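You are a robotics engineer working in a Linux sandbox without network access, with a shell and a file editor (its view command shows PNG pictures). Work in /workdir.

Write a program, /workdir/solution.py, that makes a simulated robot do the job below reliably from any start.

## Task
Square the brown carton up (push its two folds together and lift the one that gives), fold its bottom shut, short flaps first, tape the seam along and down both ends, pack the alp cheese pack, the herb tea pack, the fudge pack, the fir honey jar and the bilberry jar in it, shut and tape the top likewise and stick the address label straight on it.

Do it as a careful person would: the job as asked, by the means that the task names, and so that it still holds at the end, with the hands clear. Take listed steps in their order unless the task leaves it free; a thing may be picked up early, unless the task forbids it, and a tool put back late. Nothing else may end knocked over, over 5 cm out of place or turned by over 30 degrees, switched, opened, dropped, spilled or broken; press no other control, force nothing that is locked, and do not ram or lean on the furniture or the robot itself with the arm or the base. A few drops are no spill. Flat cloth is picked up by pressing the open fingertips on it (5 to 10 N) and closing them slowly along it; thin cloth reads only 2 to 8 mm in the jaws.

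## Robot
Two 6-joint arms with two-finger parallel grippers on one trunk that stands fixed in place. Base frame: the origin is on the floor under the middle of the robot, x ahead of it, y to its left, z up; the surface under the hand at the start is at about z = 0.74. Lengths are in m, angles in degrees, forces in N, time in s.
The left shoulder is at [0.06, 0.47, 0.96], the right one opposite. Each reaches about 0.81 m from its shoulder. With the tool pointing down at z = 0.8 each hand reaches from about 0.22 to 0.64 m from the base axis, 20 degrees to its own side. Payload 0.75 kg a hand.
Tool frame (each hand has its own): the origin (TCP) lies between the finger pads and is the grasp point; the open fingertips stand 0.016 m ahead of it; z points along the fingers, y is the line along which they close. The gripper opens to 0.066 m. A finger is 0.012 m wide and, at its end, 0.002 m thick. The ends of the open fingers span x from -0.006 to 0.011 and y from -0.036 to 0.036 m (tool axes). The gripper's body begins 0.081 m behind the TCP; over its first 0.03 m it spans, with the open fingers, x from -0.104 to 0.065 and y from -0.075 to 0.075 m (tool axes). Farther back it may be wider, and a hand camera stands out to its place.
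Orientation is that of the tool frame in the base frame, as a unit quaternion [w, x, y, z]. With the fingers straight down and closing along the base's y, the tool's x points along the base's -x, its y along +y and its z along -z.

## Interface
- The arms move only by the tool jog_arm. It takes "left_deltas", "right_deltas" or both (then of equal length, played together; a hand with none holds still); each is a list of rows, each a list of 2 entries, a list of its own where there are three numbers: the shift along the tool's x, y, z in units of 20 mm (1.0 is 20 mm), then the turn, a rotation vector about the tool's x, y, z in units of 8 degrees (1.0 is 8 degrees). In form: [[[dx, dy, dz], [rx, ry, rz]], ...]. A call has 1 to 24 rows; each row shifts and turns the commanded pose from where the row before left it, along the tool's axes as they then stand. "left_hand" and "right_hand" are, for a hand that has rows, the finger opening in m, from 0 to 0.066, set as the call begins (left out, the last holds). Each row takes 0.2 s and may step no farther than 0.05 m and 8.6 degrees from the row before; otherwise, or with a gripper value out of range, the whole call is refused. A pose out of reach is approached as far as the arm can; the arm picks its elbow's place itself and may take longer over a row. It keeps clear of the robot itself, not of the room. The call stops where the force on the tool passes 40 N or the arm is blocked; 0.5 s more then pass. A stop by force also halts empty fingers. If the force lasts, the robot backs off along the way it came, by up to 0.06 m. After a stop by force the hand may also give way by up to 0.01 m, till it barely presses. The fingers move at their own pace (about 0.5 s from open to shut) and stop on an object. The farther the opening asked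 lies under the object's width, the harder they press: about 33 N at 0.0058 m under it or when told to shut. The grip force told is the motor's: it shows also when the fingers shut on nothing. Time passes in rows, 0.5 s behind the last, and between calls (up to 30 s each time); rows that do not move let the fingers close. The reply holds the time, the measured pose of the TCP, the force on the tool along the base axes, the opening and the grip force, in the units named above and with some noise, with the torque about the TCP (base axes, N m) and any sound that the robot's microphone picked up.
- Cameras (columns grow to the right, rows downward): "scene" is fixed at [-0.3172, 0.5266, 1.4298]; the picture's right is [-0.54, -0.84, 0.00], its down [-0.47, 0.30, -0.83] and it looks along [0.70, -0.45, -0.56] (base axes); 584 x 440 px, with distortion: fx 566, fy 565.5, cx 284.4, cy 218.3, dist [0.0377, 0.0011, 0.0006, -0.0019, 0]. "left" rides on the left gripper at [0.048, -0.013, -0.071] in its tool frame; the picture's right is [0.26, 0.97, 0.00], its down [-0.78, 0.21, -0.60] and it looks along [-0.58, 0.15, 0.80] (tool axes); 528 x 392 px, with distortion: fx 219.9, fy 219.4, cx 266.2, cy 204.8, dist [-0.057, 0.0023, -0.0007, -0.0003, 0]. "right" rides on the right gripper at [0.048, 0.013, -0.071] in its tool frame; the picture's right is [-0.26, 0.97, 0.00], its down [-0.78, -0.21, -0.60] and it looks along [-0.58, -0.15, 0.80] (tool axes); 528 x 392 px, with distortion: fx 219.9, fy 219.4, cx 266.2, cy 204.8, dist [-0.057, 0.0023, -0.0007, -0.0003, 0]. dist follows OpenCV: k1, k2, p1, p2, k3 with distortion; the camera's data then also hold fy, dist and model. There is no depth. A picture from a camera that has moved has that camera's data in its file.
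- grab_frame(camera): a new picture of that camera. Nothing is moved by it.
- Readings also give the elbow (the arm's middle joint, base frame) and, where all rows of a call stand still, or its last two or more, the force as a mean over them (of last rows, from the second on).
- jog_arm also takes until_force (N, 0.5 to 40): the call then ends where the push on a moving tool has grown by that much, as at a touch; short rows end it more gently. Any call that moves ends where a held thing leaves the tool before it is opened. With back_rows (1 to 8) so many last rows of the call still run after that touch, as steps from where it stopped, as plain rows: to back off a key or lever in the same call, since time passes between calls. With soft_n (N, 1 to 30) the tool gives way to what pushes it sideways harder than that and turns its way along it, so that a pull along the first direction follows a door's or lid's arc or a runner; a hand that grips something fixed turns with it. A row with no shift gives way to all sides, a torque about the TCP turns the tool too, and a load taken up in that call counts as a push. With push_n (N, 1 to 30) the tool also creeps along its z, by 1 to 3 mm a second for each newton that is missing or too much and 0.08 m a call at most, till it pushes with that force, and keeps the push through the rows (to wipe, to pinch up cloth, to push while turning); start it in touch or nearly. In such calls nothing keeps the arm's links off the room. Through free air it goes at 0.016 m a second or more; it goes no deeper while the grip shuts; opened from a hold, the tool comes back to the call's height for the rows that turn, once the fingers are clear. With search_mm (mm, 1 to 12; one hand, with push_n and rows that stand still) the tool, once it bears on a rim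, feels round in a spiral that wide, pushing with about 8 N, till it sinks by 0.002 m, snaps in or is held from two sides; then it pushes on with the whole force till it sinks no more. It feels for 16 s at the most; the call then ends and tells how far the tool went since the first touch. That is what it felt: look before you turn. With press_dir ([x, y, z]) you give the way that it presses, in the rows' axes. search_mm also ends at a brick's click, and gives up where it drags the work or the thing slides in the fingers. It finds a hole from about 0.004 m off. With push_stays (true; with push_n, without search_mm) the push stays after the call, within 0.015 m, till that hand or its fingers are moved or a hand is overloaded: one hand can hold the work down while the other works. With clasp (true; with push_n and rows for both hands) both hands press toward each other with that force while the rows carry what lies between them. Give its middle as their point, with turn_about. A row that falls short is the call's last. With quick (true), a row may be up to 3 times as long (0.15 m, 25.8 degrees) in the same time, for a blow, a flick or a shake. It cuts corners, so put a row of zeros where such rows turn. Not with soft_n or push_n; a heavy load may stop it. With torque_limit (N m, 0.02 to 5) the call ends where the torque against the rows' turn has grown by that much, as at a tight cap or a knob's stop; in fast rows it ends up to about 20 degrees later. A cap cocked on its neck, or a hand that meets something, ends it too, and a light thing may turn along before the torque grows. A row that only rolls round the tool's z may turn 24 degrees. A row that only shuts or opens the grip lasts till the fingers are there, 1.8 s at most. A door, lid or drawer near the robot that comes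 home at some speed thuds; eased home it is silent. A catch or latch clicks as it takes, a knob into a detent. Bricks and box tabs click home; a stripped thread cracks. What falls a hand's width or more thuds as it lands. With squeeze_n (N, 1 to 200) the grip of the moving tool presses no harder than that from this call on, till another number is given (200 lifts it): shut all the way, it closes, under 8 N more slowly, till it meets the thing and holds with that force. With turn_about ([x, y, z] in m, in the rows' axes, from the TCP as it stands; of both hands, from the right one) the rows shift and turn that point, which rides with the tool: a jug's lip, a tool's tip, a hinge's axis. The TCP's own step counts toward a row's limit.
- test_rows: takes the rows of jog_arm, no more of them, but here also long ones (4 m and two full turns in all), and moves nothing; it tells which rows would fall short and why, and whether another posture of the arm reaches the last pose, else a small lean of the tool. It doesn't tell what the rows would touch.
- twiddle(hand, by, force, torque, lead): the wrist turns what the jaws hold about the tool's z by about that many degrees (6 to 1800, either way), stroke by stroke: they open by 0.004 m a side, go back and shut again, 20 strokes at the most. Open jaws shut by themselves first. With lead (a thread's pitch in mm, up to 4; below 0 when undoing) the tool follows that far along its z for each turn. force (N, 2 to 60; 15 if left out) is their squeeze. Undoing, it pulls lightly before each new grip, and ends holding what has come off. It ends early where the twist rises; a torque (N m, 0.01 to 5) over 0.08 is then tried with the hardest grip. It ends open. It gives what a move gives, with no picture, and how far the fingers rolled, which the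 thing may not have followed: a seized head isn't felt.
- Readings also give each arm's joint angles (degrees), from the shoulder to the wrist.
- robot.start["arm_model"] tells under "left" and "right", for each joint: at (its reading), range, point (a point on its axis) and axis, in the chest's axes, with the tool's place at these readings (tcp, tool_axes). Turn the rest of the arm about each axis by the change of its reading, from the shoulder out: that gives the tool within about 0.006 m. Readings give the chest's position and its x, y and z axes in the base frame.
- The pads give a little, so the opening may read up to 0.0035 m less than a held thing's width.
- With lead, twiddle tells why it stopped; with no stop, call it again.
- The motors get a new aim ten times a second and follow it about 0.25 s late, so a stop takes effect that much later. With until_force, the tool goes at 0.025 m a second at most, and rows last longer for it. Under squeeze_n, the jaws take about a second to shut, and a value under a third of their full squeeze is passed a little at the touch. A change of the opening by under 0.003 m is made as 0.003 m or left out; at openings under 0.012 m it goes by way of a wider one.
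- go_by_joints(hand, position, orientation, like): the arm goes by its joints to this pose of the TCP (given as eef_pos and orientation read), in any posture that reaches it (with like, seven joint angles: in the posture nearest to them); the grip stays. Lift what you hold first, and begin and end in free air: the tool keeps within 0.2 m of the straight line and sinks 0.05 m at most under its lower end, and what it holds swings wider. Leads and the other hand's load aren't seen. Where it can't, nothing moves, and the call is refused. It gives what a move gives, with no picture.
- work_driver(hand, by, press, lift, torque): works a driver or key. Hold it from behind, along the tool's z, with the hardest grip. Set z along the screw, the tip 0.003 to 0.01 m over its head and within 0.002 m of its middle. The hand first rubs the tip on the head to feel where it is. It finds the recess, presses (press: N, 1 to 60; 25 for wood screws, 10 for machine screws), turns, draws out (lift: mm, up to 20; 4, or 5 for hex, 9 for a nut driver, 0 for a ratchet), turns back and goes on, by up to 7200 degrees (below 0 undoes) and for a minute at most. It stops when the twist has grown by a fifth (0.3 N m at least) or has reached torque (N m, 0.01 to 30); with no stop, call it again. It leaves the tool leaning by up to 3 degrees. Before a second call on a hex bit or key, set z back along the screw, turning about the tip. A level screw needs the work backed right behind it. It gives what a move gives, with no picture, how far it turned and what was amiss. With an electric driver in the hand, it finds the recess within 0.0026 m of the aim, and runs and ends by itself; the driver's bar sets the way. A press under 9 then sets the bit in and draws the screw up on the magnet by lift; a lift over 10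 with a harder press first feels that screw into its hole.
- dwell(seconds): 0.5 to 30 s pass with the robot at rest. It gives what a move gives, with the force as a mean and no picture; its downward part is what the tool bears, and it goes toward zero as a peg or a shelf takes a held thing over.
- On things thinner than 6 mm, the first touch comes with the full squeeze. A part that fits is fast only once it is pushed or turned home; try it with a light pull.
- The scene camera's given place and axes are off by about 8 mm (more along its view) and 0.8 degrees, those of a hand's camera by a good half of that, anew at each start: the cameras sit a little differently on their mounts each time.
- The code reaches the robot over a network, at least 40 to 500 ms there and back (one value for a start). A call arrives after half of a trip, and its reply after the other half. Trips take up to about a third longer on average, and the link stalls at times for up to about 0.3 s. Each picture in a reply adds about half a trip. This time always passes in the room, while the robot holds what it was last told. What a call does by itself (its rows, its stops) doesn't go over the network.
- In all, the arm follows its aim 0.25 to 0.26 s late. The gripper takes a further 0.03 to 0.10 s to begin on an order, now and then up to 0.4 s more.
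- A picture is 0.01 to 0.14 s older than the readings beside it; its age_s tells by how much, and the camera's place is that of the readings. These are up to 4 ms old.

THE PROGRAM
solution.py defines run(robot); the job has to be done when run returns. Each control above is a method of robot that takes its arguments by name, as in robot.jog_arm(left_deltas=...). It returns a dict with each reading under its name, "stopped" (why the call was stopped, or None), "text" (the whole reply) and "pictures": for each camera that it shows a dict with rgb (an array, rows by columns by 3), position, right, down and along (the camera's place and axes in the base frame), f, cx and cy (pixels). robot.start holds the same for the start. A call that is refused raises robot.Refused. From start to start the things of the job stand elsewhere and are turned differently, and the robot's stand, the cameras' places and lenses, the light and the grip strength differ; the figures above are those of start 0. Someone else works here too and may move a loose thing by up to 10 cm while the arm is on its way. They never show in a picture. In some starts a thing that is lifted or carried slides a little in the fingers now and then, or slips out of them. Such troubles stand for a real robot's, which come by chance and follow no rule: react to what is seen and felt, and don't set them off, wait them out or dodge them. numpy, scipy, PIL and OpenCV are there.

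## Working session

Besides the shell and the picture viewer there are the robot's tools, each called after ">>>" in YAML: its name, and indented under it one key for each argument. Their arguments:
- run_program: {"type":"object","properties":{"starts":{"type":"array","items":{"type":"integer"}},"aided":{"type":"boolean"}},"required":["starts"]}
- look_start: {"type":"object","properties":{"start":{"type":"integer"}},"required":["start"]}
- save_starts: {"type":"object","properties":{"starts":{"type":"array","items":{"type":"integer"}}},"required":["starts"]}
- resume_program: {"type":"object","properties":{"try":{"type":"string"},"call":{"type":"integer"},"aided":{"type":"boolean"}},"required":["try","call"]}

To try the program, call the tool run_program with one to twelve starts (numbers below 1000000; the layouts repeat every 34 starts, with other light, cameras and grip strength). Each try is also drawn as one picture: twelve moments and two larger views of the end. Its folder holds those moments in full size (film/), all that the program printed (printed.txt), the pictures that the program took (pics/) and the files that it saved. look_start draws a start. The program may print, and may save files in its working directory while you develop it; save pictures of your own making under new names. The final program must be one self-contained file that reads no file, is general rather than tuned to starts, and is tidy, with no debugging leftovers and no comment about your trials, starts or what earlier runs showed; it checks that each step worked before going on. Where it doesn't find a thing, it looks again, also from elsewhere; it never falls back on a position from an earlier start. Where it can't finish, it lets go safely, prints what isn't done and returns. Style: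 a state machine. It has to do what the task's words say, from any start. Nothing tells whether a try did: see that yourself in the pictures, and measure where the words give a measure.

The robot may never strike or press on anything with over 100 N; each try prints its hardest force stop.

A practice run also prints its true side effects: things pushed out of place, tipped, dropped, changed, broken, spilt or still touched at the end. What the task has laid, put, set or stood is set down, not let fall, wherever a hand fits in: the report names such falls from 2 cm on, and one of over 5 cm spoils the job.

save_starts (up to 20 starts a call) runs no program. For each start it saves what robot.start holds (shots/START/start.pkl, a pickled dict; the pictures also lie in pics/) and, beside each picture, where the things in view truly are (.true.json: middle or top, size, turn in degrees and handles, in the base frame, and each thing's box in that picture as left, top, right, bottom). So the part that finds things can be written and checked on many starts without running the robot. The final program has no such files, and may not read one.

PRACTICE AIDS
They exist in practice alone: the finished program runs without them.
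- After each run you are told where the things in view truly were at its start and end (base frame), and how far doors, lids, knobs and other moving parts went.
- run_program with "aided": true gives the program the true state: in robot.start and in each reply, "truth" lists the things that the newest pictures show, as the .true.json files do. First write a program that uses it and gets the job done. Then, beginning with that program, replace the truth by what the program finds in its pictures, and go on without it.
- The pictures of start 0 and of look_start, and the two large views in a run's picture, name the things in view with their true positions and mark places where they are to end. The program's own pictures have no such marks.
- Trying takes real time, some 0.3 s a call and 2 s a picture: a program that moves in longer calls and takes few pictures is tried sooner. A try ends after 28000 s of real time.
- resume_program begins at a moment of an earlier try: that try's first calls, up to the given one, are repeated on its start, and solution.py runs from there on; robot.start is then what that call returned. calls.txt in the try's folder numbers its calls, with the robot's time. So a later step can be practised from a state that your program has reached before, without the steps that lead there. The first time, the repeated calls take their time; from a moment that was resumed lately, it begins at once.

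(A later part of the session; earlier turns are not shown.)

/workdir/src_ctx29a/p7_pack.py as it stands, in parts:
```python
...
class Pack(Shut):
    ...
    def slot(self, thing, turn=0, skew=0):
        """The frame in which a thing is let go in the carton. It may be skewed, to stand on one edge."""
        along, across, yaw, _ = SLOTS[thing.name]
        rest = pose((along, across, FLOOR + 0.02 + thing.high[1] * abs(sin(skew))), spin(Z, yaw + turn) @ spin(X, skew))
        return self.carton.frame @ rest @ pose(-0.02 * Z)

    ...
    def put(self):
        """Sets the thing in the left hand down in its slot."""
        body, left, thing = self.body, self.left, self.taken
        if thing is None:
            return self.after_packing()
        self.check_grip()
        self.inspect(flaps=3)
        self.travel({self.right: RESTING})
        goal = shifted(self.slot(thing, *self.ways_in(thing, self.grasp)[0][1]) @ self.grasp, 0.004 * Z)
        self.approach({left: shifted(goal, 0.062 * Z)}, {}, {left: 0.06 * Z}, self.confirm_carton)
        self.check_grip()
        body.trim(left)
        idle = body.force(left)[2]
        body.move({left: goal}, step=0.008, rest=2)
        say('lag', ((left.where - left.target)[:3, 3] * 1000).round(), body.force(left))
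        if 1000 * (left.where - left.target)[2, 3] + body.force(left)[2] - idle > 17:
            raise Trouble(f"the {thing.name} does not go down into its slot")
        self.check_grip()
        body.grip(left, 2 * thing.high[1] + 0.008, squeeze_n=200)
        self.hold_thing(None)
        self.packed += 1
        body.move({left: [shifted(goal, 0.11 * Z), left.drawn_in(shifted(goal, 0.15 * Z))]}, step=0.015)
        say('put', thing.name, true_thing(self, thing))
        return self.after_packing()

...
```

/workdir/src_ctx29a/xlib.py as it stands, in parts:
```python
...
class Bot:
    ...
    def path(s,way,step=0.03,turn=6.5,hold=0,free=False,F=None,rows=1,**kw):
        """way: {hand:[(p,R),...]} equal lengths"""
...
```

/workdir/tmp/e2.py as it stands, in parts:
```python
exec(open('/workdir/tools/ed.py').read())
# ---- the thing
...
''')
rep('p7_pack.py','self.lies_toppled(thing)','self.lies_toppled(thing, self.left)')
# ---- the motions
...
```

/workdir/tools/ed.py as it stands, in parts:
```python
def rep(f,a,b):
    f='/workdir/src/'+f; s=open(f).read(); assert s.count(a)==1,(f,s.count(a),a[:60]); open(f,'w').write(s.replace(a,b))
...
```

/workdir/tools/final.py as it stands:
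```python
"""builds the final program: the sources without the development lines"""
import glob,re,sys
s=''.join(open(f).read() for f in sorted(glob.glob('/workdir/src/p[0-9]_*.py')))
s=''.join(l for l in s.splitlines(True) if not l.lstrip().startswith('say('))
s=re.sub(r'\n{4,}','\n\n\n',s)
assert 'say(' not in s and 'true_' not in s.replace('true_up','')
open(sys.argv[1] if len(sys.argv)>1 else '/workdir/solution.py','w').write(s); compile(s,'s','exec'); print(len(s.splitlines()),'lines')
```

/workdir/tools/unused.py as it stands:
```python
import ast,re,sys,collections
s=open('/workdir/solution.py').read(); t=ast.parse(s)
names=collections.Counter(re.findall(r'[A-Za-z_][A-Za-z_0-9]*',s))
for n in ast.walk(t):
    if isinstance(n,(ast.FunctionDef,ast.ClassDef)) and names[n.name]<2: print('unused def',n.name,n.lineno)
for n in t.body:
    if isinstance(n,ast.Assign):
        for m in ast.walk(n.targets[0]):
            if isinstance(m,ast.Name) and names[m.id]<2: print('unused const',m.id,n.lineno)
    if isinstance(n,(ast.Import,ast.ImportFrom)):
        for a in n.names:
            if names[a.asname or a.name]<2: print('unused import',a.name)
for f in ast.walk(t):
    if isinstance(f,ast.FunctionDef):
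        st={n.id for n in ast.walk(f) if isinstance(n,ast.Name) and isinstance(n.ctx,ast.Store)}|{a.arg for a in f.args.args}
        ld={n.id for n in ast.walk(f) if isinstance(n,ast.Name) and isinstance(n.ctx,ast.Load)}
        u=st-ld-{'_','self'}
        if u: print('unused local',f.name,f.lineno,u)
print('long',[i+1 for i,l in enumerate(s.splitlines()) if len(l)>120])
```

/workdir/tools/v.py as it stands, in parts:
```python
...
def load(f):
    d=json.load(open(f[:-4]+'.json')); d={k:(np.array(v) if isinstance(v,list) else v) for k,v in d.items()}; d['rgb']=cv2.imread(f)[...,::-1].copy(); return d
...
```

View /workdir/tmp/m2.png

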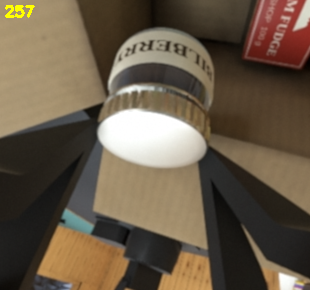

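View /workdir/tmp/m.png

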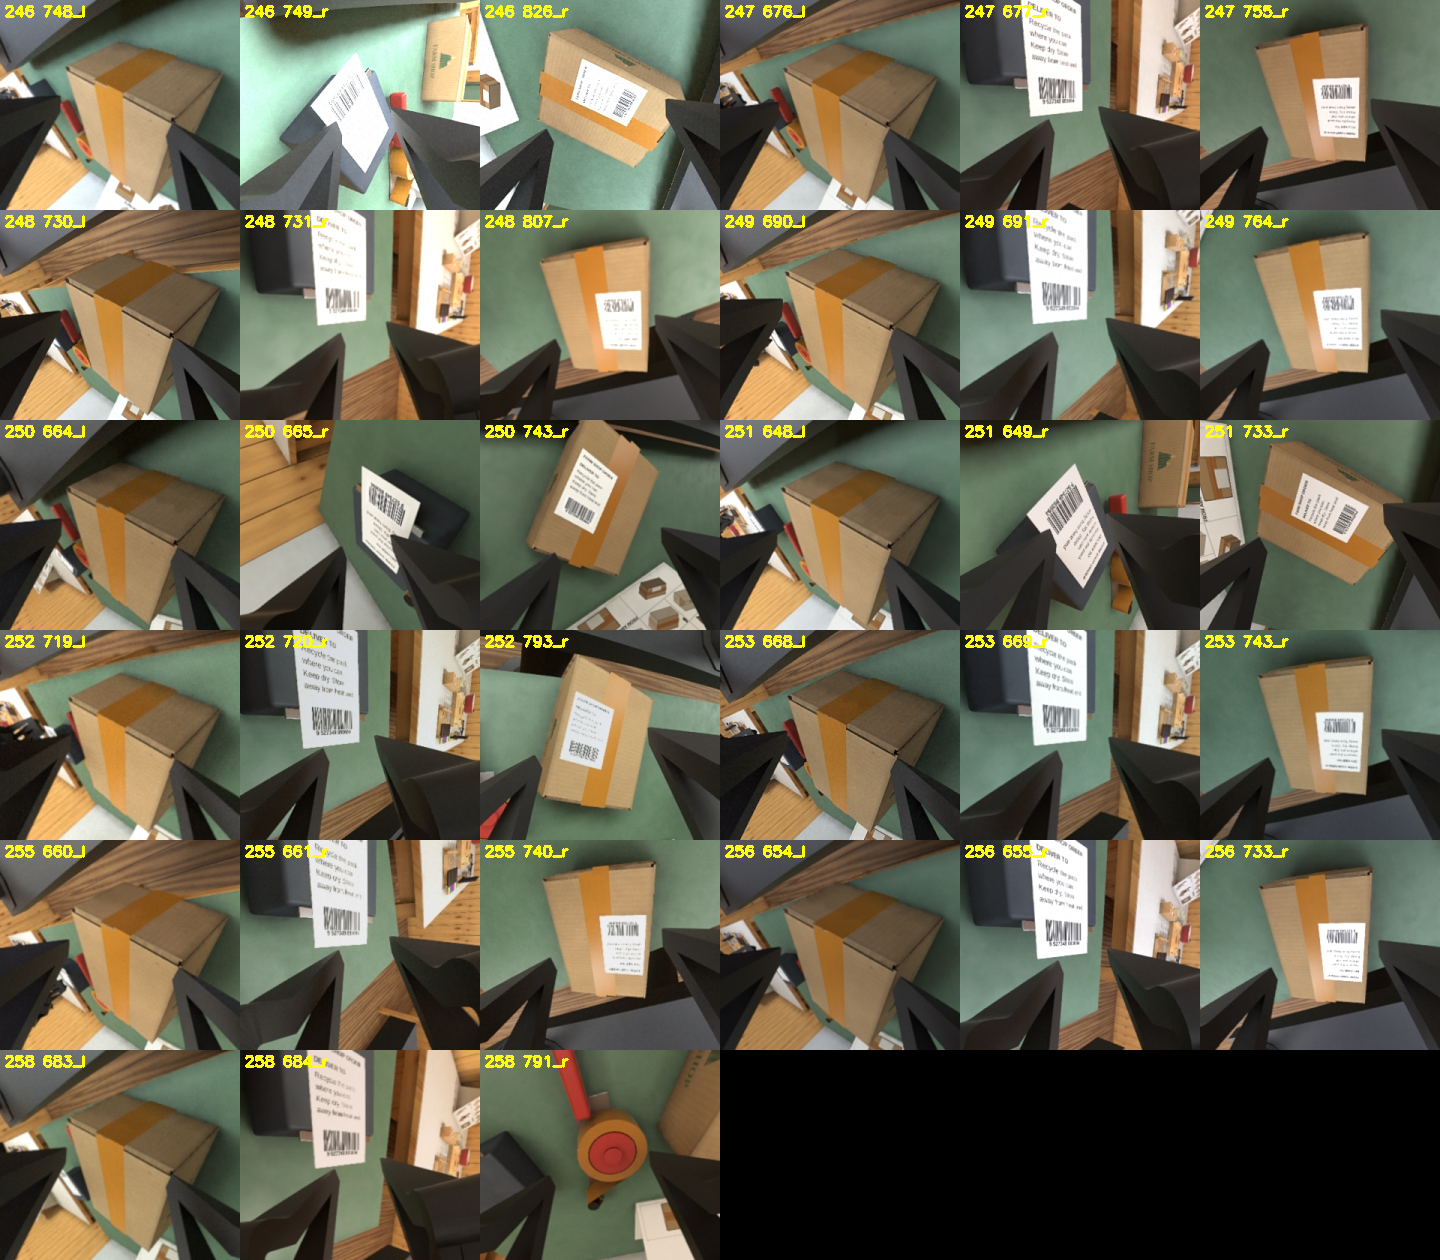

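```bash
cd /workdir && python3 - <<'EOF'
import cv2,numpy as np,glob,json,os
ims=[]
for run in ['257','256','255','253']:
    fs=sorted(glob.glob(f'runs/121_start{run}/pics/*_left.json'),key=lambda f:int(os.path.basename(f).split('_')[0]))
    got=[]
    for f in fs:
        j=json.load(open(f)); p=np.array(j['position']); n=int(os.path.basename(f).split('_')[0])
        if 380<n<545 and 0.93<p[2]<1.02 and abs(p[0]-0.33)<0.1 and abs(p[1]+0.01)<0.1: got.append(f)
    print(run,[os.path.basename(g)[:3] for g in got])
    best=max(got,key=lambda g:(cv2.imread(g[:-5]+'.png')[120:280,200:330].min(2)>130).mean())
    im=cv2.imread(best[:-5]+'.png')[40:330,110:420].copy(); cv2.putText(im,run+' '+os.path.basename(best)[:3],(4,16),0,0.5,(0,255,255),2); ims.append(im)
cv2.imwrite('tmp/m2.png',np.hstack(ims))
EOF
grep -n "def move" -A28 src/p1_arm.py | cut -c1-150; grep -n "def trim" -A16 src/p1_arm.py | cut -c1-150
```

```text
257 ['447', '476', '504', '535']
256 ['410', '438', '467', '493', '530']
255 ['419', '444', '470', '499', '535']
253 ['417', '443', '466', '496', '533']
299:    def move(self, ways, step=0.025, turn=6.0, rows=1, **options):
300-        """Goes in straight lines through one or more tool poses for each arm, the arms in step."""
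301-        ways = {arm: np.concatenate([[arm.target], np.reshape(way, (-1, 4, 4))]) for arm, way in ways.items()}
302-        counts = rows
303-        for way in ways.values():
304-            counts = np.maximum(counts, np.maximum(np.linalg.norm(np.diff(way[:, :3, 3], axis=0), axis=1) / step,
305-                                                   np.linalg.norm(turn_between(way[:-1], way[1:]), axis=1) / turn))
306-        counts = np.ceil(counts - 1e-6)
307-        tracks = {}
308-        for arm, way in ways.items():
309-            frames = np.concatenate([between(a, b, np.arange(1, n + 1) / n) for a, b, n in zip(way, way[1:], counts)])
310-            tracks[arm], margins = arm.joints(frames)
311-            jumps = np.abs(np.diff(np.vstack([arm.aim, tracks[arm]]), axis=0))
312-            if margins.min() < min(-3, arm.joints(way[0])[1] - 1) or jumps.max() > 60:
313-                raise Trouble(f"the {arm.name} arm can't follow its way")
314-        self.play(tracks, **options)
315-
316-    def stay(self, *arms, **options):
317-        self.move({arm: arm.target for arm in arms}, **options)
318-
319-    def grip(self, arm, gap, **options):
320-        self.stay(arm, gaps={arm: gap}, rest=4, **options)
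321-
322-    def feel(self, directions, limit, stride=0.004):
323-        """Moves hands on till each meets something, and leaves them just touching. Tells how far each went."""
324-        def resistance(arm):
325-            return (1500 * (arm.target - arm.where)[:3, 3] - self.force(arm)) @ directions[arm]
326-
327-        starts = {arm: arm.target for arm in directions}
345:    def trim(self, *arms, tolerance=0.0015):
346-        """In free air, moves the hands on till they are measured where they were told to go."""
347-        for _ in range(2):
348-            goals = {arm: arm.target for arm in arms if np.linalg.norm(
349-                carry(arm.where, arm.push_point) - carry(arm.target, arm.push_point)) > tolerance}
350-            for arm in goals:
351-                error = np.clip(arm.read + arm.offsets - arm.aim, -4, 4)
352-                arm.aim, arm.sent = arm.aim + error, arm.sent + error
353-            if goals:
354-                self.move(goals, rest=1)
355-
356-    def travel(self, goals, blocks, gaps=None):
357-        """Takes the arms to tool poses (or joint angles) by routes that keep clear of the blocks and each other."""
358-        goals = {arm: goal if goal.ndim == 1 else arm.joints(goal)[0] for arm, goal in goals.items()}
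359-        gaps = gaps or {}
360-        if any(arm.joints(arm.tool(q))[1] < -3 or q[2] < 16 for arm, q in goals.items()):
361-            raise Trouble("a goal is out of reach")
```

View /workdir/tmp/m2.png

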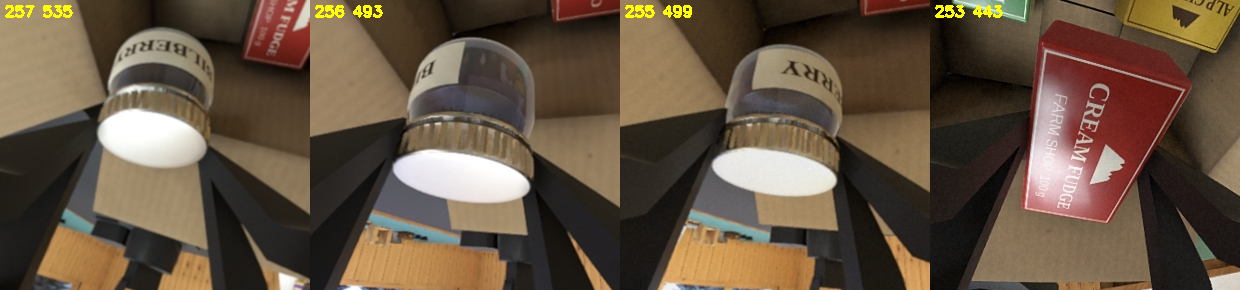

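```bash
cd /workdir && cat > /tmp/e4.py <<'EOF'
exec(open('/workdir/tools/ed.py').read())
rep('p7_pack.py','''"""Sets the thing in the left hand down in its slot."""''','''"""Sets the held thing down in its slot. If it hangs low in the fingers it lands early, which later tries allow for."""''')
rep('p7_pack.py','''- idle > 17:''','''- idle > 17 + 15 * self.attempt:''')
EOF
python3 /tmp/e4.py; python3 - <<'EOF'
import re
for run in ['252','253']:
    L=[l.split() for l in open(f'/workdir/runs/121_start{run}/calls.txt')]
    s=''.join('g' if l[3].startswith('grab') else 'j' for l in L)
    # runs of jogs
    out=[]; 
    for m in re.finditer(r'j+|g+',s):
        if m.group()[0]=='j' and len(m.group())>=9: out.append(f"{m.start()+1}({float(L[m.start()][1]):.0f}s)x{len(m.group())}")
    print(run,' '.join(out))
EOF
ls runs/121_start252/film; grep -n "def send" -A22 src/p1_arm.py | cut -c1-140
```

```text
252 64(129s)x12 83(156s)x34 126(238s)x12 150(284s)x9 208(383s)x9 222(419s)x41 284(537s)x11 309(591s)x12 370(712s)x9 428(823s)x10 484(935s)x9 501(970s)x9 593(1142s)x13 611(1177s)x14 630(1213s)x40 709(1369s)x9 726(1404s)x35
253 64(108s)x11 82(128s)x29 120(194s)x11 142(228s)x9 212(350s)x40 272(456s)x13 299(508s)x12 330(572s)x9 362(630s)x9 438(752s)x9 485(837s)x9 512(880s)x9 561(958s)x9 575(991s)x44 655(1130s)x11 675(1167s)x35
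00_0s.png
01_375s.png
02_567s.png
03_789s.png
04_906s.png
05_1051s.png
06_1100s.png
07_1172s.png
08_1305s.png
09_1353s.png
10_1392s.png
11_1460s.png
283:    def send(self, states, options):
284-        deltas = {}
285-        for arm, rows in states.items():
286-            frames = arm.tool(rows[:, :6])
287-            shifts = np.einsum("nij,ni->nj", frames[:-1, :3, :3], np.diff(frames[:, :3, 3], axis=0))
288-            turns = turn_between(frames[:-1], frames[1:])
289-            deltas[arm.name + "_deltas"] = np.stack([shifts / 0.02, turns / 8], 1).tolist()
290-            arm.sent, arm.aim, arm.drift, arm.push = np.split(rows[-1], [6, 12, 18])
291-        self.note(self.robot.jog_arm(**deltas, **options))
292-        short = any("out of reach" in key for key in self.reply)
293-        if short or self.reply["stopped"]:
294-            for arm in states:
295-                self.adopt(arm)
296-                arm.shunned += [arm.aim] if short else []
297-            raise Trouble("a pose was out of reach" if short else f"the arm stopped: {self.reply['stopped']}")
298-
299-    def move(self, ways, step=0.025, turn=6.0, rows=1, **options):
300-        """Goes in straight lines through one or more tool poses for each arm, the arms in step."""
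301-        ways = {arm: np.concatenate([[arm.target], np.reshape(way, (-1, 4, 4))]) for arm, way in ways.items()}
302-        counts = rows
303-        for way in ways.values():
304-            counts = np.maximum(counts, np.maximum(np.linalg.norm(np.diff(way[:, :3, 3], axis=0), axis=1) / step,
305-                                                   np.linalg.norm(turn_between(way[:-1], way[1:]), axis=1) / turn))
```

View /workdir/runs/121_start252/film.png

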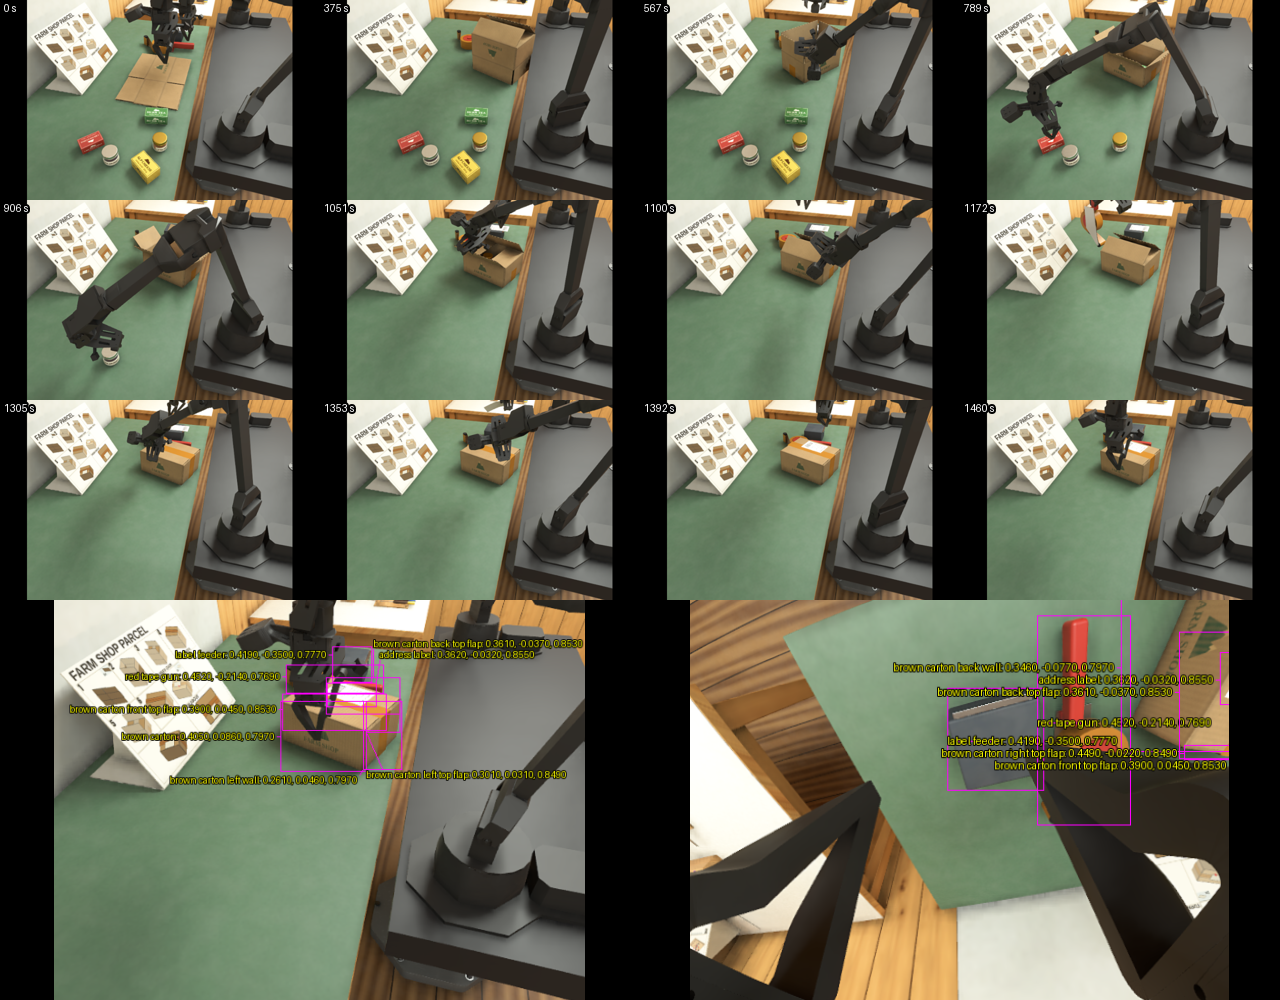

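```bash
cd /workdir && python3 - <<'EOF'
import cv2,numpy as np,glob,os,json
L=[l.split() for l in open('/workdir/runs/121_start252/calls.txt')]
for a,b in (586,607),(607,626),(626,642),(218,234):
    print(a,' '.join(f"{l[3][0]}{float(l[1])-float(p[1]):.1f}" for p,l in zip(L[a-1:b],L[a:b])))
fs=sorted(glob.glob('/workdir/runs/121_start252/pics/*.png'),key=lambda f:int(os.path.basename(f).split('_')[0]))
fs=[f for f in fs if 600<int(os.path.basename(f).split('_')[0])<680]; print([os.path.basename(f)[:5] for f in fs])
sel=[f for f in fs if 'scene' in f][-3:]
lf=[f for f in fs if 'left' in f][-6::2]
ims=[cv2.resize(cv2.imread(f)[0:260,100:450],(420,312)) for f in sel]+[cv2.resize(cv2.imread(f),(420,312),interpolation=cv2.INTER_AREA) for f in lf]
for im,f in zip(ims,sel+lf): cv2.putText(im,os.path.basename(f)[:5],(4,16),0,0.5,(0,255,255),2)
cv2.imwrite('/workdir/tmp/m.png',np.vstack([np.hstack(ims[:3]),np.hstack(ims[3:])]))
EOF
grep -n "def drawn_in" -A12 src/p1_arm.py | cut -c1-140; grep -n "^LEG\|^WALL" src/*.py
```

```text
586 j3.8 g0.2 g0.3 j3.3 g0.3 g0.3 j5.8 j2.5 j2.0 j1.7 j1.5 j2.9 j1.7 j2.3 j1.2 j1.1 j1.5 j5.6 j1.3 g0.2 g0.3
607 j3.4 g0.2 g0.3 j5.5 j2.5 j1.9 j1.8 j1.3 j1.2 j2.8 j1.7 j2.3 j1.2 j1.1 j1.5 j5.6 j1.1 g0.2 g0.4
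626 j3.3 g0.2 g0.4 j5.5 j2.6 j1.9 j1.7 j1.2 j2.6 j2.3 j1.1 j1.0 j0.9 j1.1 j2.3 j2.6
218 j3.4 g0.2 g0.3 j6.0 j2.5 j1.9 j1.8 j1.1 j2.5 j2.4 j1.1 j0.9 j0.9 j2.4 j2.3 j2.1
['601_r', '602_s', '604_r', '605_s', '607_l', '608_r', '609_s', '618_l', '619_s', '621_l', '622_s', '636_l', '637_s', '639_l', '640_s', '655_l', '656_s', '658_l', '659_s']
86:    def drawn_in(self, frame):
87-        """A tool pose, shifted toward the shoulder as far as is needed to bring it well within reach."""
88-        span = frame[:3, 3] - HAND * frame[:3, 2] - self.shoulder
89-        return shifted(frame, -unit(span) * max(np.linalg.norm(span) + 0.012 - WRIST_REACH, 0))
90-
91-    def leaned_in(self, frame, lever):
92-        """A tool pose, leaned toward the shoulder about a point so far below it, as is needed to bring it well within reach."""
93-        foot = frame[:3, 3] - lever * Z
94-        poses = pose(foot, spin(np.cross(Z, self.shoulder - foot), np.arange(16))) @ shifted(frame, -foot)
95-        return poses[np.argmax(np.minimum(self.joints(poses)[1], 12))]
96-
97-    def give(self, q, force):
98-        """How far the joints yield when the hand exerts a force."""
src/p5_setup.py:12:LEG = 0.054                 # how far the tape runs down either end
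src/p5_setup.py:13:WALL = END + ROLLER_RADIUS  # where the roller runs along an end
```

View /workdir/tmp/m.png

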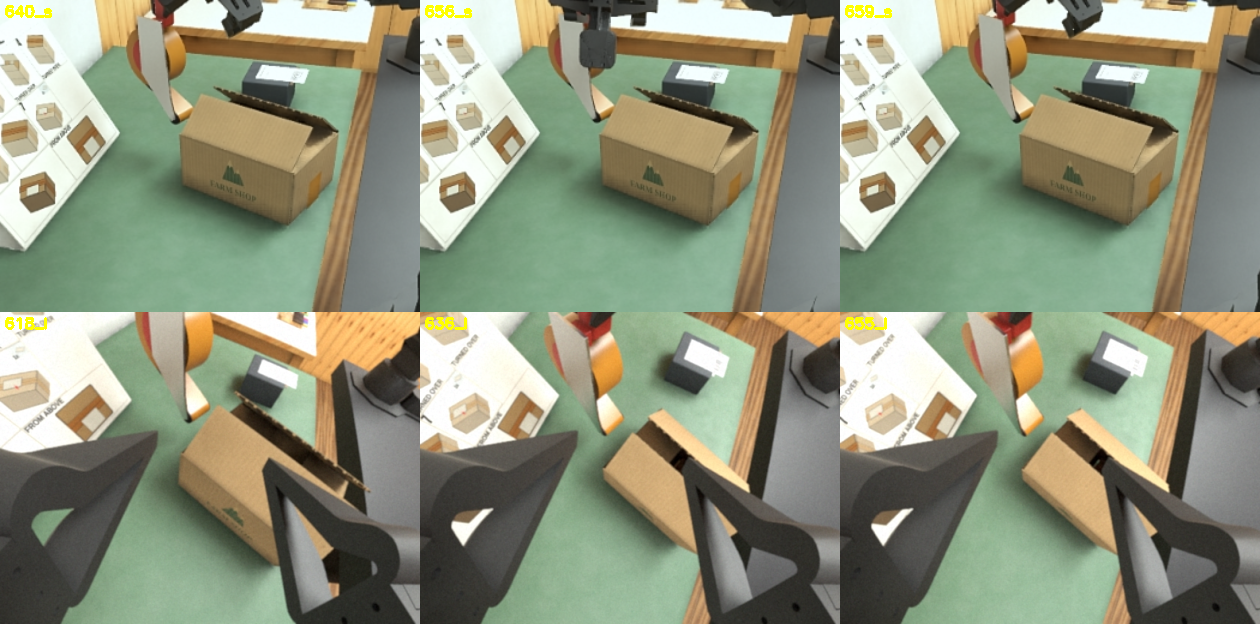

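```bash
cd /workdir && grep -l "blocked" runs/11[1-9]_*/printed.txt runs/12*/printed.txt; python3 tools/final.py && python3 tools/unused.py | cut -c1-60; awk 'length>135{print FNR": "length}' solution.py; cp solution.py sol_ctx29b.py; rm -rf src_ctx29b; cp -r src src_ctx29b; diff sol_ctx29a.py solution.py
```

```text
runs/121_start252/printed.txt
3028 lines
long [215, 390, 551, 598, 713, 735, 883, 931, 1057, 1066, 10
2752c2752
<         """Sets the thing in the left hand down in its slot."""
---
>         """Sets the held thing down in its slot. If it hangs low in the fingers it lands early, which later tries allow for."""
2765c2765
<         if 1000 * (left.where - left.target)[2, 3] + body.force(left)[2] - idle > 17:
---
>         if 1000 * (left.where - left.target)[2, 3] + body.force(left)[2] - idle > 17 + 15 * self.attempt:
```

>>> run_program:
  starts: [291,259,260,262,263,264,265,266,267,268,269,270]

```text
start 291: the program ran to its end; ended at 162 s after 105 calls; force stops 0; side effects: none; picture: runs/122_start291/film.png
truly, at the start (base frame, m): brown carton middle [0.454, 0.193, 0.742], turned -85.0 degrees; alp cheese pack middle [0.413, 0.384, 0.761], turned 50.0 degrees; brown carton inside top [0.405, 0.189, 0.828], turned -85.0 degrees; herb tea pack middle [0.594, 0.365, 0.762], turned -34.0 degrees; fudge pack middle [0.616, 0.505, 0.756], turned 20.0 degrees; fir honey jar middle [0.458, 0.491, 0.764], turned 47.0 degrees; bilberry jar middle [0.714, 0.472, 0.764], turned -84.0 degrees; address label middle [0.527, -0.366, 0.815], turned -110.0 degrees; brown carton back bottom flap middle [0.37, 0.015, 0.752], turned to 0.0 degrees (shut 90.0, open 0.0); brown carton back wall middle [0.468, 0.023, 0.752], turned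 to 178.0 degrees (shut 90.0, open 0.0); brown carton front bottom flap middle [0.355, 0.184, 0.742], turned to 0.0 degrees (shut 90.0, open 0.0); brown carton back top flap middle [0.567, 0.032, 0.752], turned to 0.0 degrees (shut 90.0, open 0.0); brown carton left bottom flap middle [0.356, 0.22, 0.749], turned to 0.0 degrees (shut 90.0, open 0.0); brown carton left wall middle [0.451, 0.228, 0.749], turned to 2.0 degrees (shut 90.0, open 0.0); red tape gun middle [0.55, -0.18, 0.769], turned -1.0 degrees; brown carton front top flap middle [0.552, 0.201, 0.742], turned to 0.0 degrees (shut 90.0, open 0.0)
truly, at the end (base frame, m): brown carton middle [0.454, 0.193, 0.742], turned -85.0 degrees; alp cheese pack middle [0.413, 0.384, 0.761], turned 50.0 degrees; brown carton inside top [0.405, 0.189, 0.828], turned -85.0 degrees; herb tea pack middle [0.594, 0.365, 0.762], turned -34.0 degrees; fudge pack middle [0.616, 0.505, 0.756], turned 20.0 degrees; fir honey jar middle [0.458, 0.491, 0.764], turned 47.0 degrees; bilberry jar middle [0.714, 0.472, 0.764], turned -84.0 degrees; address label middle [0.527, -0.366, 0.815], turned -110.0 degrees; brown carton left bottom flap middle [0.356, 0.22, 0.749], turned to 0.0 degrees (shut 90.0, open 0.0); brown carton left wall middle [0.451, 0.228, 0.749], turned to 2.0 degrees (shut 90.0, open 0.0); label feeder middle [0.551, -0.375, 0.777], turned -110.0 degrees; brown carton front bottom flap middle [0.355, 0.184, 0.742], turned to 0.0 degrees (shut 90.0, open 0.0); brown carton left top flap middle [0.546, 0.236, 0.749], turned to 0.0 degrees (shut 90.0, open 0.0); brown carton front top flap middle [0.552, 0.201, 0.742], turned to 0.0 degrees (shut 90.0, open 0.0); red tape gun middle [0.55, -0.18, 0.769], turned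 -1.0 degrees
truly, parts that move: brown carton back bottom flap turns from 90 (shut) to 0 (open) degrees: 0 at the start, 0 to 0 on the way, 0 at the end; brown carton back wall turns from 90 (shut) to 0 (open) degrees: 178 at the start, 178 to 178 on the way, 178 at the end; brown carton front bottom flap turns from 90 (shut) to 0 (open) degrees: 0 at the start, 0 to 0 on the way, 0 at the end; brown carton back top flap turns from 90 (shut) to 0 (open) degrees: 0 at the start, 0 to 0 on the way, 0 at the end; brown carton left bottom flap turns from 90 (shut) to 0 (open) degrees: 0 at the start, 0 to 0 on the way, 0 at the end; brown carton left wall turns from 90 (shut) to 0 (open) degrees: 2 at the start, 2 to 2 on the way, 2 at the end; brown carton front top flap turns from 90 (shut) to 0 (open) degrees: 0 at the start, 0 to 0 on the way, 0 at the end; brown carton left top flap turns from 90 (shut) to 0 (open) degrees: 0 at the start, 0 to 0 on the way, 0 at the end
While trying to make room for squaring: the right arm has no way to get there.
While trying to make room for squaring: the right arm has no way to get there.
While trying to make room for squaring: the right arm has no way to get there.
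While trying to make room for squaring: the right arm has no way to get there.
Giving up at the carton's bottom, with 0 of 5 goods packed. Not done: make room for squaring, and all that follows it.

start 259: the program ran to its end; ended at 807 s after 462 calls; force stops 0; side effects: none; picture: runs/122_start259/film.png
truly, at the start (base frame, m): alp cheese pack middle [0.312, 0.303, 0.761], turned -102.0 degrees; brown carton inside top [0.32, 0.028, 0.828], turned -83.0 degrees; herb tea pack middle [0.435, 0.277, 0.762], turned -81.0 degrees; fudge pack middle [0.556, 0.26, 0.756], turned -19.0 degrees; fir honey jar middle [0.429, 0.395, 0.764], turned 178.0 degrees; bilberry jar middle [0.303, 0.472, 0.764], turned 55.0 degrees; address label middle [0.437, -0.525, 0.815], turned -90.0 degrees; brown carton back wall middle [0.389, -0.135, 0.752], turned to 178.0 degrees (shut 90.0, open 0.0); brown carton left wall middle [0.365, 0.069, 0.749], turned to 2.0 degrees (shut 90.0, open 0.0); brown carton front bottom flap middle [0.271, 0.022, 0.742], turned to 0.0 degrees (shut 90.0, open 0.0); brown carton back bottom flap middle [0.29, -0.146, 0.752], turned to 0.0 degrees (shut 90.0, open 0.0); brown carton left bottom flap middle [0.271, 0.058, 0.749], turned to 0.0 degrees (shut 90.0, open 0.0); brown carton right bottom flap middle [0.298, -0.181, 0.745], turned to -0.0 degrees (shut 90.0, open 0.0); brown carton front top flap middle [0.467, 0.045, 0.742], turned to 0.0 degrees (shut 90.0, open 0.0); brown carton back top flap middle [0.487, -0.123, 0.752], turned to 0.0 degrees (shut 90.0, open 0.0); brown carton left top flap middle [0.459, 0.08, 0.749], turned to 0.0 degrees (shut 90.0, open 0.0)
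truly, at the end (base frame, m): brown carton middle [0.385, 0.048, 0.797], turned -25.0 degrees; alp cheese pack middle [0.428, -0.038, 0.768], turned -24.0 degrees; herb tea pack middle [0.293, 0.02, 0.77], turned -114.0 degrees; fudge pack middle [0.542, 0.268, 0.756], turned -30.0 degrees; fir honey jar middle [0.429, 0.395, 0.764], turned 178.0 degrees; bilberry jar middle [0.303, 0.472, 0.764], turned 55.0 degrees; address label middle [0.437, -0.525, 0.815], turned -90.0 degrees; brown carton back top flap middle [0.302, -0.137, 0.885], turned to -42.7 degrees (shut 90.0, open 0.0); red tape gun middle [0.43, -0.381, 0.769], turned -6.0 degrees; label feeder middle [0.463, -0.525, 0.777], turned -90.0 degrees; brown carton front top flap middle [0.398, 0.076, 0.884], turned to -44.9 degrees (shut 90.0, open 0.0); brown carton back wall middle [0.314, -0.11, 0.797], turned to 90.7 degrees (shut 90.0, open 0.0); brown carton right top flap middle [0.486, -0.094, 0.881], turned to -41.7 degrees (shut 90.0, open 0.0); brown carton left top flap middle [0.21, 0.033, 0.879], turned to -46.5 degrees (shut 90.0, open 0.0); brown carton right wall middle [0.46, -0.082, 0.797], turned to 89.3 degrees (shut 90.0, open 0.0)
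truly, parts that move: brown carton back wall turns from 90 (shut) to 0 (open) degrees: 178 at the start, 45 to 178 on the way, 90.7 at the end; brown carton left wall turns from 90 (shut) to 0 (open) degrees: 2 at the start, 2 to 135 on the way, 89.3 at the end; brown carton front bottom flap turns from 90 (shut) to 0 (open) degrees: 0 at the start, 0 to 90.3 on the way, 90.1 at the end; brown carton back bottom flap turns from 90 (shut) to 0 (open) degrees: 0 at the start, -2.8 to 90.3 on the way, 90.1 at the end; brown carton left bottom flap turns from 90 (shut) to 0 (open) degrees: 0 at the start, 0 to 148.1 on the way, 89.8 at the end; brown carton right bottom flap turns from 90 (shut) to 0 (open) degrees: -0 at the start, -0 to 145.5 on the way, 89.8 at the end; brown carton front top flap turns from 90 (shut) to 0 (open) degrees: 0 at the start, -84.1 to 4.8 on the way, -44.9 at the end; brown carton back top flap turns from 90 (shut) to 0 (open) degrees: 0 at the start, -80.7 to 0.9 on the way, -42.7 at the end
While trying to pack the goods: the carton does not show where it should be.
While trying to pack the goods: the carton does not show where it should be.
While trying to pack the goods: the carton does not show where it should be.
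While trying to pack the goods: the carton does not show where it should be.
While trying to pack the goods: the carton does not show where it should be.
Giving up at the carton's top, with 2 of 5 goods packed. Not done: pack the goods, and all that follows it.

start 260: the program ran to its end; ended at 1480 s after 707 calls; force stops 0; side effects: none; picture: runs/122_start260/film.png
truly, at the start (base frame, m): brown carton middle [0.328, 0.112, 0.742], turned -76.0 degrees; alp cheese pack middle [0.325, 0.362, 0.761], turned -92.0 degrees; brown carton inside top [0.28, 0.1, 0.828], turned -76.0 degrees; herb tea pack middle [0.451, 0.348, 0.762], turned -125.0 degrees; fudge pack middle [0.576, 0.248, 0.756], turned -133.0 degrees; fir honey jar middle [0.348, 0.476, 0.764], turned -121.0 degrees; bilberry jar middle [0.474, 0.474, 0.764], turned 60.0 degrees; address label middle [0.301, -0.423, 0.815], turned -79.0 degrees; brown carton front bottom flap middle [0.232, 0.088, 0.742], turned to 0.0 degrees (shut 90.0, open 0.0); brown carton left bottom flap middle [0.228, 0.123, 0.749], turned to 0.0 degrees (shut 90.0, open 0.0); brown carton left wall middle [0.32, 0.146, 0.749], turned to 2.0 degrees (shut 90.0, open 0.0); brown carton back bottom flap middle [0.273, -0.077, 0.752], turned to 0.0 degrees (shut 90.0, open 0.0); brown carton back wall middle [0.369, -0.053, 0.752], turned to 178.0 degrees (shut 90.0, open 0.0); brown carton front top flap middle [0.424, 0.135, 0.742], turned to 0.0 degrees (shut 90.0, open 0.0); brown carton left top flap middle [0.412, 0.168, 0.749], turned to 0.0 degrees (shut 90.0, open 0.0); brown carton back top flap middle [0.465, -0.03, 0.752], turned to 0.0 degrees (shut 90.0, open 0.0)
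truly, at the end (base frame, m): brown carton middle [0.39, 0.066, 0.797], turned -27.0 degrees; address label middle [0.337, -0.047, 0.855], turned -115.0 degrees; label feeder middle [0.327, -0.418, 0.777], turned -79.0 degrees; red tape gun middle [0.424, -0.244, 0.769], turned 1.0 degrees; brown carton back wall middle [0.317, -0.092, 0.797], turned to 92.0 degrees (shut 90.0, open 0.0); brown carton back top flap middle [0.337, -0.053, 0.853], turned to 90.2 degrees (shut 90.0, open 0.0); brown carton right top flap middle [0.424, -0.049, 0.849], turned to 89.9 degrees (shut 90.0, open 0.0); brown carton front top flap middle [0.371, 0.027, 0.853], turned to 90.2 degrees (shut 90.0, open 0.0); brown carton left top flap middle [0.284, 0.024, 0.849], turned to 89.9 degrees (shut 90.0, open 0.0); brown carton right wall middle [0.463, -0.068, 0.797], turned to 88.0 degrees (shut 90.0, open 0.0); brown carton left wall middle [0.245, 0.042, 0.797], turned to 88.0 degrees (shut 90.0, open 0.0)
truly, parts that move: brown carton front bottom flap turns from 90 (shut) to 0 (open) degrees: 0 at the start, -0.4 to 90.3 on the way, 90 at the end; brown carton left bottom flap turns from 90 (shut) to 0 (open) degrees: 0 at the start, 0 to 139.5 on the way, 89.7 at the end; brown carton left wall turns from 90 (shut) to 0 (open) degrees: 2 at the start, 2 to 135 on the way, 88 at the end; brown carton back bottom flap turns from 90 (shut) to 0 (open) degrees: 0 at the start, -2.6 to 90.3 on the way, 90 at the end; brown carton back wall turns from 90 (shut) to 0 (open) degrees: 178 at the start, 45 to 178 on the way, 92 at the end; brown carton front top flap turns from 90 (shut) to 0 (open) degrees: 0 at the start, -83.1 to 90.3 on the way, 90.2 at the end; brown carton left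 top flap turns from 90 (shut) to 0 (open) degrees: 0 at the start, -84.3 to 127 on the way, 89.9 at the end; brown carton back top flap turns from 90 (shut) to 0 (open) degrees: 0 at the start, -84.9 to 90.3 on the way, 90.2 at the end

start 262: the program ran to its end; ended at 1352 s after 713 calls; force stops 0; side effects: none; picture: runs/122_start262/film.png
truly, at the start (base frame, m): brown carton middle [0.397, 0.053, 0.742], turned -74.0 degrees; alp cheese pack middle [0.286, 0.268, 0.761], turned 174.0 degrees; brown carton inside top [0.349, 0.04, 0.828], turned -74.0 degrees; herb tea pack middle [0.49, 0.284, 0.762], turned -89.0 degrees; fudge pack middle [0.408, 0.405, 0.756], turned -82.0 degrees; fir honey jar middle [0.309, 0.402, 0.764], turned -22.0 degrees; bilberry jar middle [0.502, 0.414, 0.764], turned -35.0 degrees; address label middle [0.485, -0.485, 0.815], turned -88.0 degrees; brown carton front bottom flap middle [0.302, 0.027, 0.742], turned to 0.0 degrees (shut 90.0, open 0.0); brown carton left bottom flap middle [0.296, 0.061, 0.749], turned to 0.0 degrees (shut 90.0, open 0.0); brown carton back bottom flap middle [0.348, -0.137, 0.752], turned to 0.0 degrees (shut 90.0, open 0.0); brown carton left wall middle [0.387, 0.087, 0.749], turned to 2.0 degrees (shut 90.0, open 0.0); brown carton back wall middle [0.443, -0.11, 0.752], turned to 178.0 degrees (shut 90.0, open 0.0); brown carton front top flap middle [0.492, 0.08, 0.742], turned to 0.0 degrees (shut 90.0, open 0.0); brown carton left top flap middle [0.479, 0.113, 0.749], turned to 0.0 degrees (shut 90.0, open 0.0); brown carton back top flap middle [0.538, -0.083, 0.752], turned to 0.0 degrees (shut 90.0, open 0.0)
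truly, at the end (base frame, m): brown carton middle [0.395, 0.051, 0.797], turned -27.0 degrees; address label middle [0.337, -0.06, 0.855], turned 62.0 degrees; label feeder middle [0.511, -0.484, 0.777], turned -88.0 degrees; red tape gun middle [0.496, -0.287, 0.769], turned 0.0 degrees; brown carton back top flap middle [0.338, -0.067, 0.853], turned to 90.2 degrees (shut 90.0, open 0.0); brown carton back wall middle [0.318, -0.105, 0.797], turned to 91.2 degrees (shut 90.0, open 0.0); brown carton right top flap middle [0.426, -0.064, 0.849], turned to 89.9 degrees (shut 90.0, open 0.0); brown carton right wall middle [0.465, -0.083, 0.797], turned to 88.8 degrees (shut 90.0, open 0.0); brown carton front top flap middle [0.375, 0.012, 0.853], turned to 90.2 degrees (shut 90.0, open 0.0); brown carton left top flap middle [0.287, 0.01, 0.849], turned to 89.9 degrees (shut 90.0, open 0.0); brown carton back bottom flap middle [0.338, -0.067, 0.742], turned to 90.0 degrees (shut 90.0, open 0.0); brown carton left wall middle [0.248, 0.029, 0.797], turned to 88.8 degrees (shut 90.0, open 0.0)
truly, parts that move: brown carton front bottom flap turns from 90 (shut) to 0 (open) degrees: 0 at the start, 0 to 90.4 on the way, 90 at the end; brown carton left bottom flap turns from 90 (shut) to 0 (open) degrees: 0 at the start, 0 to 147.8 on the way, 89.7 at the end; brown carton back bottom flap turns from 90 (shut) to 0 (open) degrees: 0 at the start, -2.6 to 90.4 on the way, 90 at the end; brown carton left wall turns from 90 (shut) to 0 (open) degrees: 2 at the start, 2 to 135 on the way, 88.8 at the end; brown carton back wall turns from 90 (shut) to 0 (open) degrees: 178 at the start, 45 to 178 on the way, 91.2 at the end; brown carton front top flap turns from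 90 (shut) to 0 (open) degrees: 0 at the start, -84.3 to 90.3 on the way, 90.2 at the end; brown carton left top flap turns from 90 (shut) to 0 (open) degrees: 0 at the start, -87.7 to 127 on the way, 89.9 at the end; brown carton back top flap turns from 90 (shut) to 0 (open) degrees: 0 at the start, -83.3 to 90.3 on the way, 90.2 at the end

start 263: the program ran to its end; ended at 1214 s after 701 calls; force stops 0; side effects: none; picture: runs/122_start263/film.png
truly, at the start (base frame, m): brown carton middle [0.439, 0.139, 0.742], turned -94.0 degrees; alp cheese pack middle [0.292, 0.405, 0.761], turned -165.0 degrees; brown carton inside top [0.39, 0.142, 0.828], turned -94.0 degrees; herb tea pack middle [0.345, 0.486, 0.762], turned -6.0 degrees; fudge pack middle [0.453, 0.552, 0.756], turned -63.0 degrees; fir honey jar middle [0.568, 0.396, 0.764], turned 117.0 degrees; bilberry jar middle [0.547, 0.307, 0.764], turned 28.0 degrees; address label middle [0.393, -0.4, 0.815], turned -90.0 degrees; brown carton back bottom flap middle [0.33, -0.024, 0.752], turned to 0.0 degrees (shut 90.0, open 0.0); brown carton back wall middle [0.428, -0.031, 0.752], turned to 178.0 degrees (shut 90.0, open 0.0); brown carton front bottom flap middle [0.341, 0.145, 0.742], turned to 0.0 degrees (shut 90.0, open 0.0); brown carton back top flap middle [0.527, -0.037, 0.752], turned to 0.0 degrees (shut 90.0, open 0.0); brown carton left bottom flap middle [0.347, 0.18, 0.749], turned to 0.0 degrees (shut 90.0, open 0.0); brown carton left wall middle [0.441, 0.174, 0.749], turned to 2.0 degrees (shut 90.0, open 0.0); brown carton front top flap middle [0.538, 0.133, 0.742], turned to 0.0 degrees (shut 90.0, open 0.0); red tape gun middle [0.432, -0.243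, 0.769], turned 5.0 degrees
truly, at the end (base frame, m): brown carton middle [0.396, 0.068, 0.797], turned -27.0 degrees; address label middle [0.341, -0.046, 0.855], turned 63.0 degrees; label feeder middle [0.419, -0.4, 0.777], turned -90.0 degrees; red tape gun middle [0.445, -0.241, 0.769], turned 6.0 degrees; brown carton back wall middle [0.322, -0.089, 0.797], turned to 91.8 degrees (shut 90.0, open 0.0); brown carton back top flap middle [0.341, -0.051, 0.853], turned to 90.2 degrees (shut 90.0, open 0.0); brown carton right top flap middle [0.429, -0.047, 0.849], turned to 90.0 degrees (shut 90.0, open 0.0); brown carton front top flap middle [0.376, 0.03, 0.853], turned to 90.2 degrees (shut 90.0, open 0.0); brown carton left top flap middle [0.289, 0.026, 0.849], turned to 90.0 degrees (shut 90.0, open 0.0); brown carton left wall middle [0.25, 0.044, 0.797], turned to 88.2 degrees (shut 90.0, open 0.0); brown carton right wall middle [0.468, -0.066, 0.797], turned to 88.2 degrees (shut 90.0, open 0.0)
truly, parts that move: brown carton back bottom flap turns from 90 (shut) to 0 (open) degrees: 0 at the start, -2.6 to 90.3 on the way, 90 at the end; brown carton back wall turns from 90 (shut) to 0 (open) degrees: 178 at the start, 45 to 178 on the way, 91.8 at the end; brown carton front bottom flap turns from 90 (shut) to 0 (open) degrees: 0 at the start, 0 to 90.3 on the way, 90 at the end; brown carton back top flap turns from 90 (shut) to 0 (open) degrees: 0 at the start, -85.8 to 90.3 on the way, 90.2 at the end; brown carton left bottom flap turns from 90 (shut) to 0 (open) degrees: 0 at the start, 0 to 147.5 on the way, 89.7 at the end; brown carton left wall turns from 90 (shut) to 0 (open) degrees: 2 at the start, 2 to 135 on the way, 88.2 at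 the end; brown carton front top flap turns from 90 (shut) to 0 (open) degrees: 0 at the start, -82.2 to 90.3 on the way, 90.2 at the end; brown carton left top flap turns from 90 (shut) to 0 (open) degrees: 0 at the start, -85.9 to 127 on the way, 90 at the end

start 264: the program ran to its end; ended at 1256 s after 668 calls; force stops 0; side effects: none; picture: runs/122_start264/film.png
truly, at the start (base frame, m): brown carton middle [0.44, 0.028, 0.742], turned -87.0 degrees; alp cheese pack middle [0.337, 0.386, 0.761], turned 1.0 degrees; brown carton inside top [0.39, 0.026, 0.828], turned -87.0 degrees; herb tea pack middle [0.452, 0.402, 0.762], turned -158.0 degrees; fudge pack middle [0.454, 0.253, 0.756], turned 106.0 degrees; fir honey jar middle [0.558, 0.224, 0.764], turned 50.0 degrees; bilberry jar middle [0.329, 0.291, 0.764], turned -17.0 degrees; address label middle [0.396, -0.58, 0.815], turned -114.0 degrees; brown carton back bottom flap middle [0.349, -0.146, 0.752], turned to 0.0 degrees (shut 90.0, open 0.0); brown carton front bottom flap middle [0.341, 0.024, 0.742], turned to 0.0 degrees (shut 90.0, open 0.0); brown carton back wall middle [0.447, -0.141, 0.752], turned to 178.0 degrees (shut 90.0, open 0.0); brown carton left bottom flap middle [0.344, 0.059, 0.749], turned to 0.0 degrees (shut 90.0, open 0.0); brown carton left wall middle [0.438, 0.063, 0.749], turned to 2.0 degrees (shut 90.0, open 0.0); brown carton back top flap middle [0.546, -0.137, 0.752], turned to 0.0 degrees (shut 90.0, open 0.0); brown carton front top flap middle [0.539, 0.033, 0.742], turned to 0.0 degrees (shut 90.0, open 0.0); brown carton left top flap middle [0.533, 0.068, 0.749], turned to 0.0 degrees (shut 90.0, open 0.0)
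truly, at the end (base frame, m): brown carton middle [0.392, 0.055, 0.797], turned -26.0 degrees; address label middle [0.339, -0.057, 0.855], turned 62.0 degrees; red tape gun middle [0.48, -0.376, 0.769], turned -6.0 degrees; label feeder middle [0.419, -0.591, 0.777], turned -113.0 degrees; brown carton back wall middle [0.317, -0.101, 0.797], turned to 90.7 degrees (shut 90.0, open 0.0); brown carton back top flap middle [0.336, -0.062, 0.853], turned to 90.2 degrees (shut 90.0, open 0.0); brown carton right top flap middle [0.425, -0.058, 0.849], turned to 89.9 degrees (shut 90.0, open 0.0); brown carton right wall middle [0.464, -0.077, 0.797], turned to 89.3 degrees (shut 90.0, open 0.0); brown carton front top flap middle [0.373, 0.017, 0.853], turned to 90.2 degrees (shut 90.0, open 0.0); brown carton left top flap middle [0.284, 0.012, 0.849], turned to 89.9 degrees (shut 90.0, open 0.0); brown carton left wall middle [0.245, 0.031, 0.797], turned to 89.3 degrees (shut 90.0, open 0.0)
truly, parts that move: brown carton back bottom flap turns from 90 (shut) to 0 (open) degrees: 0 at the start, -2.6 to 90.3 on the way, 90 at the end; brown carton front bottom flap turns from 90 (shut) to 0 (open) degrees: 0 at the start, 0 to 90.3 on the way, 90 at the end; brown carton back wall turns from 90 (shut) to 0 (open) degrees: 178 at the start, 45 to 178 on the way, 90.7 at the end; brown carton left bottom flap turns from 90 (shut) to 0 (open) degrees: 0 at the start, 0 to 146.1 on the way, 89.7 at the end; brown carton left wall turns from 90 (shut) to 0 (open) degrees: 2 at the start, 2 to 135 on the way, 89.3 at the end; brown carton back top flap turns from 90 (shut) to 0 (open) degrees: 0 at the start, -82.8 to 90.3 on the way, 90.2 at the end; brown carton front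 top flap turns from 90 (shut) to 0 (open) degrees: 0 at the start, -85 to 90.3 on the way, 90.2 at the end; brown carton left top flap turns from 90 (shut) to 0 (open) degrees: 0 at the start, -86 to 127 on the way, 89.9 at the end

start 265: the program ran to its end; ended at 1501 s after 752 calls; force stops 0; side effects: none; picture: runs/122_start265/film.png
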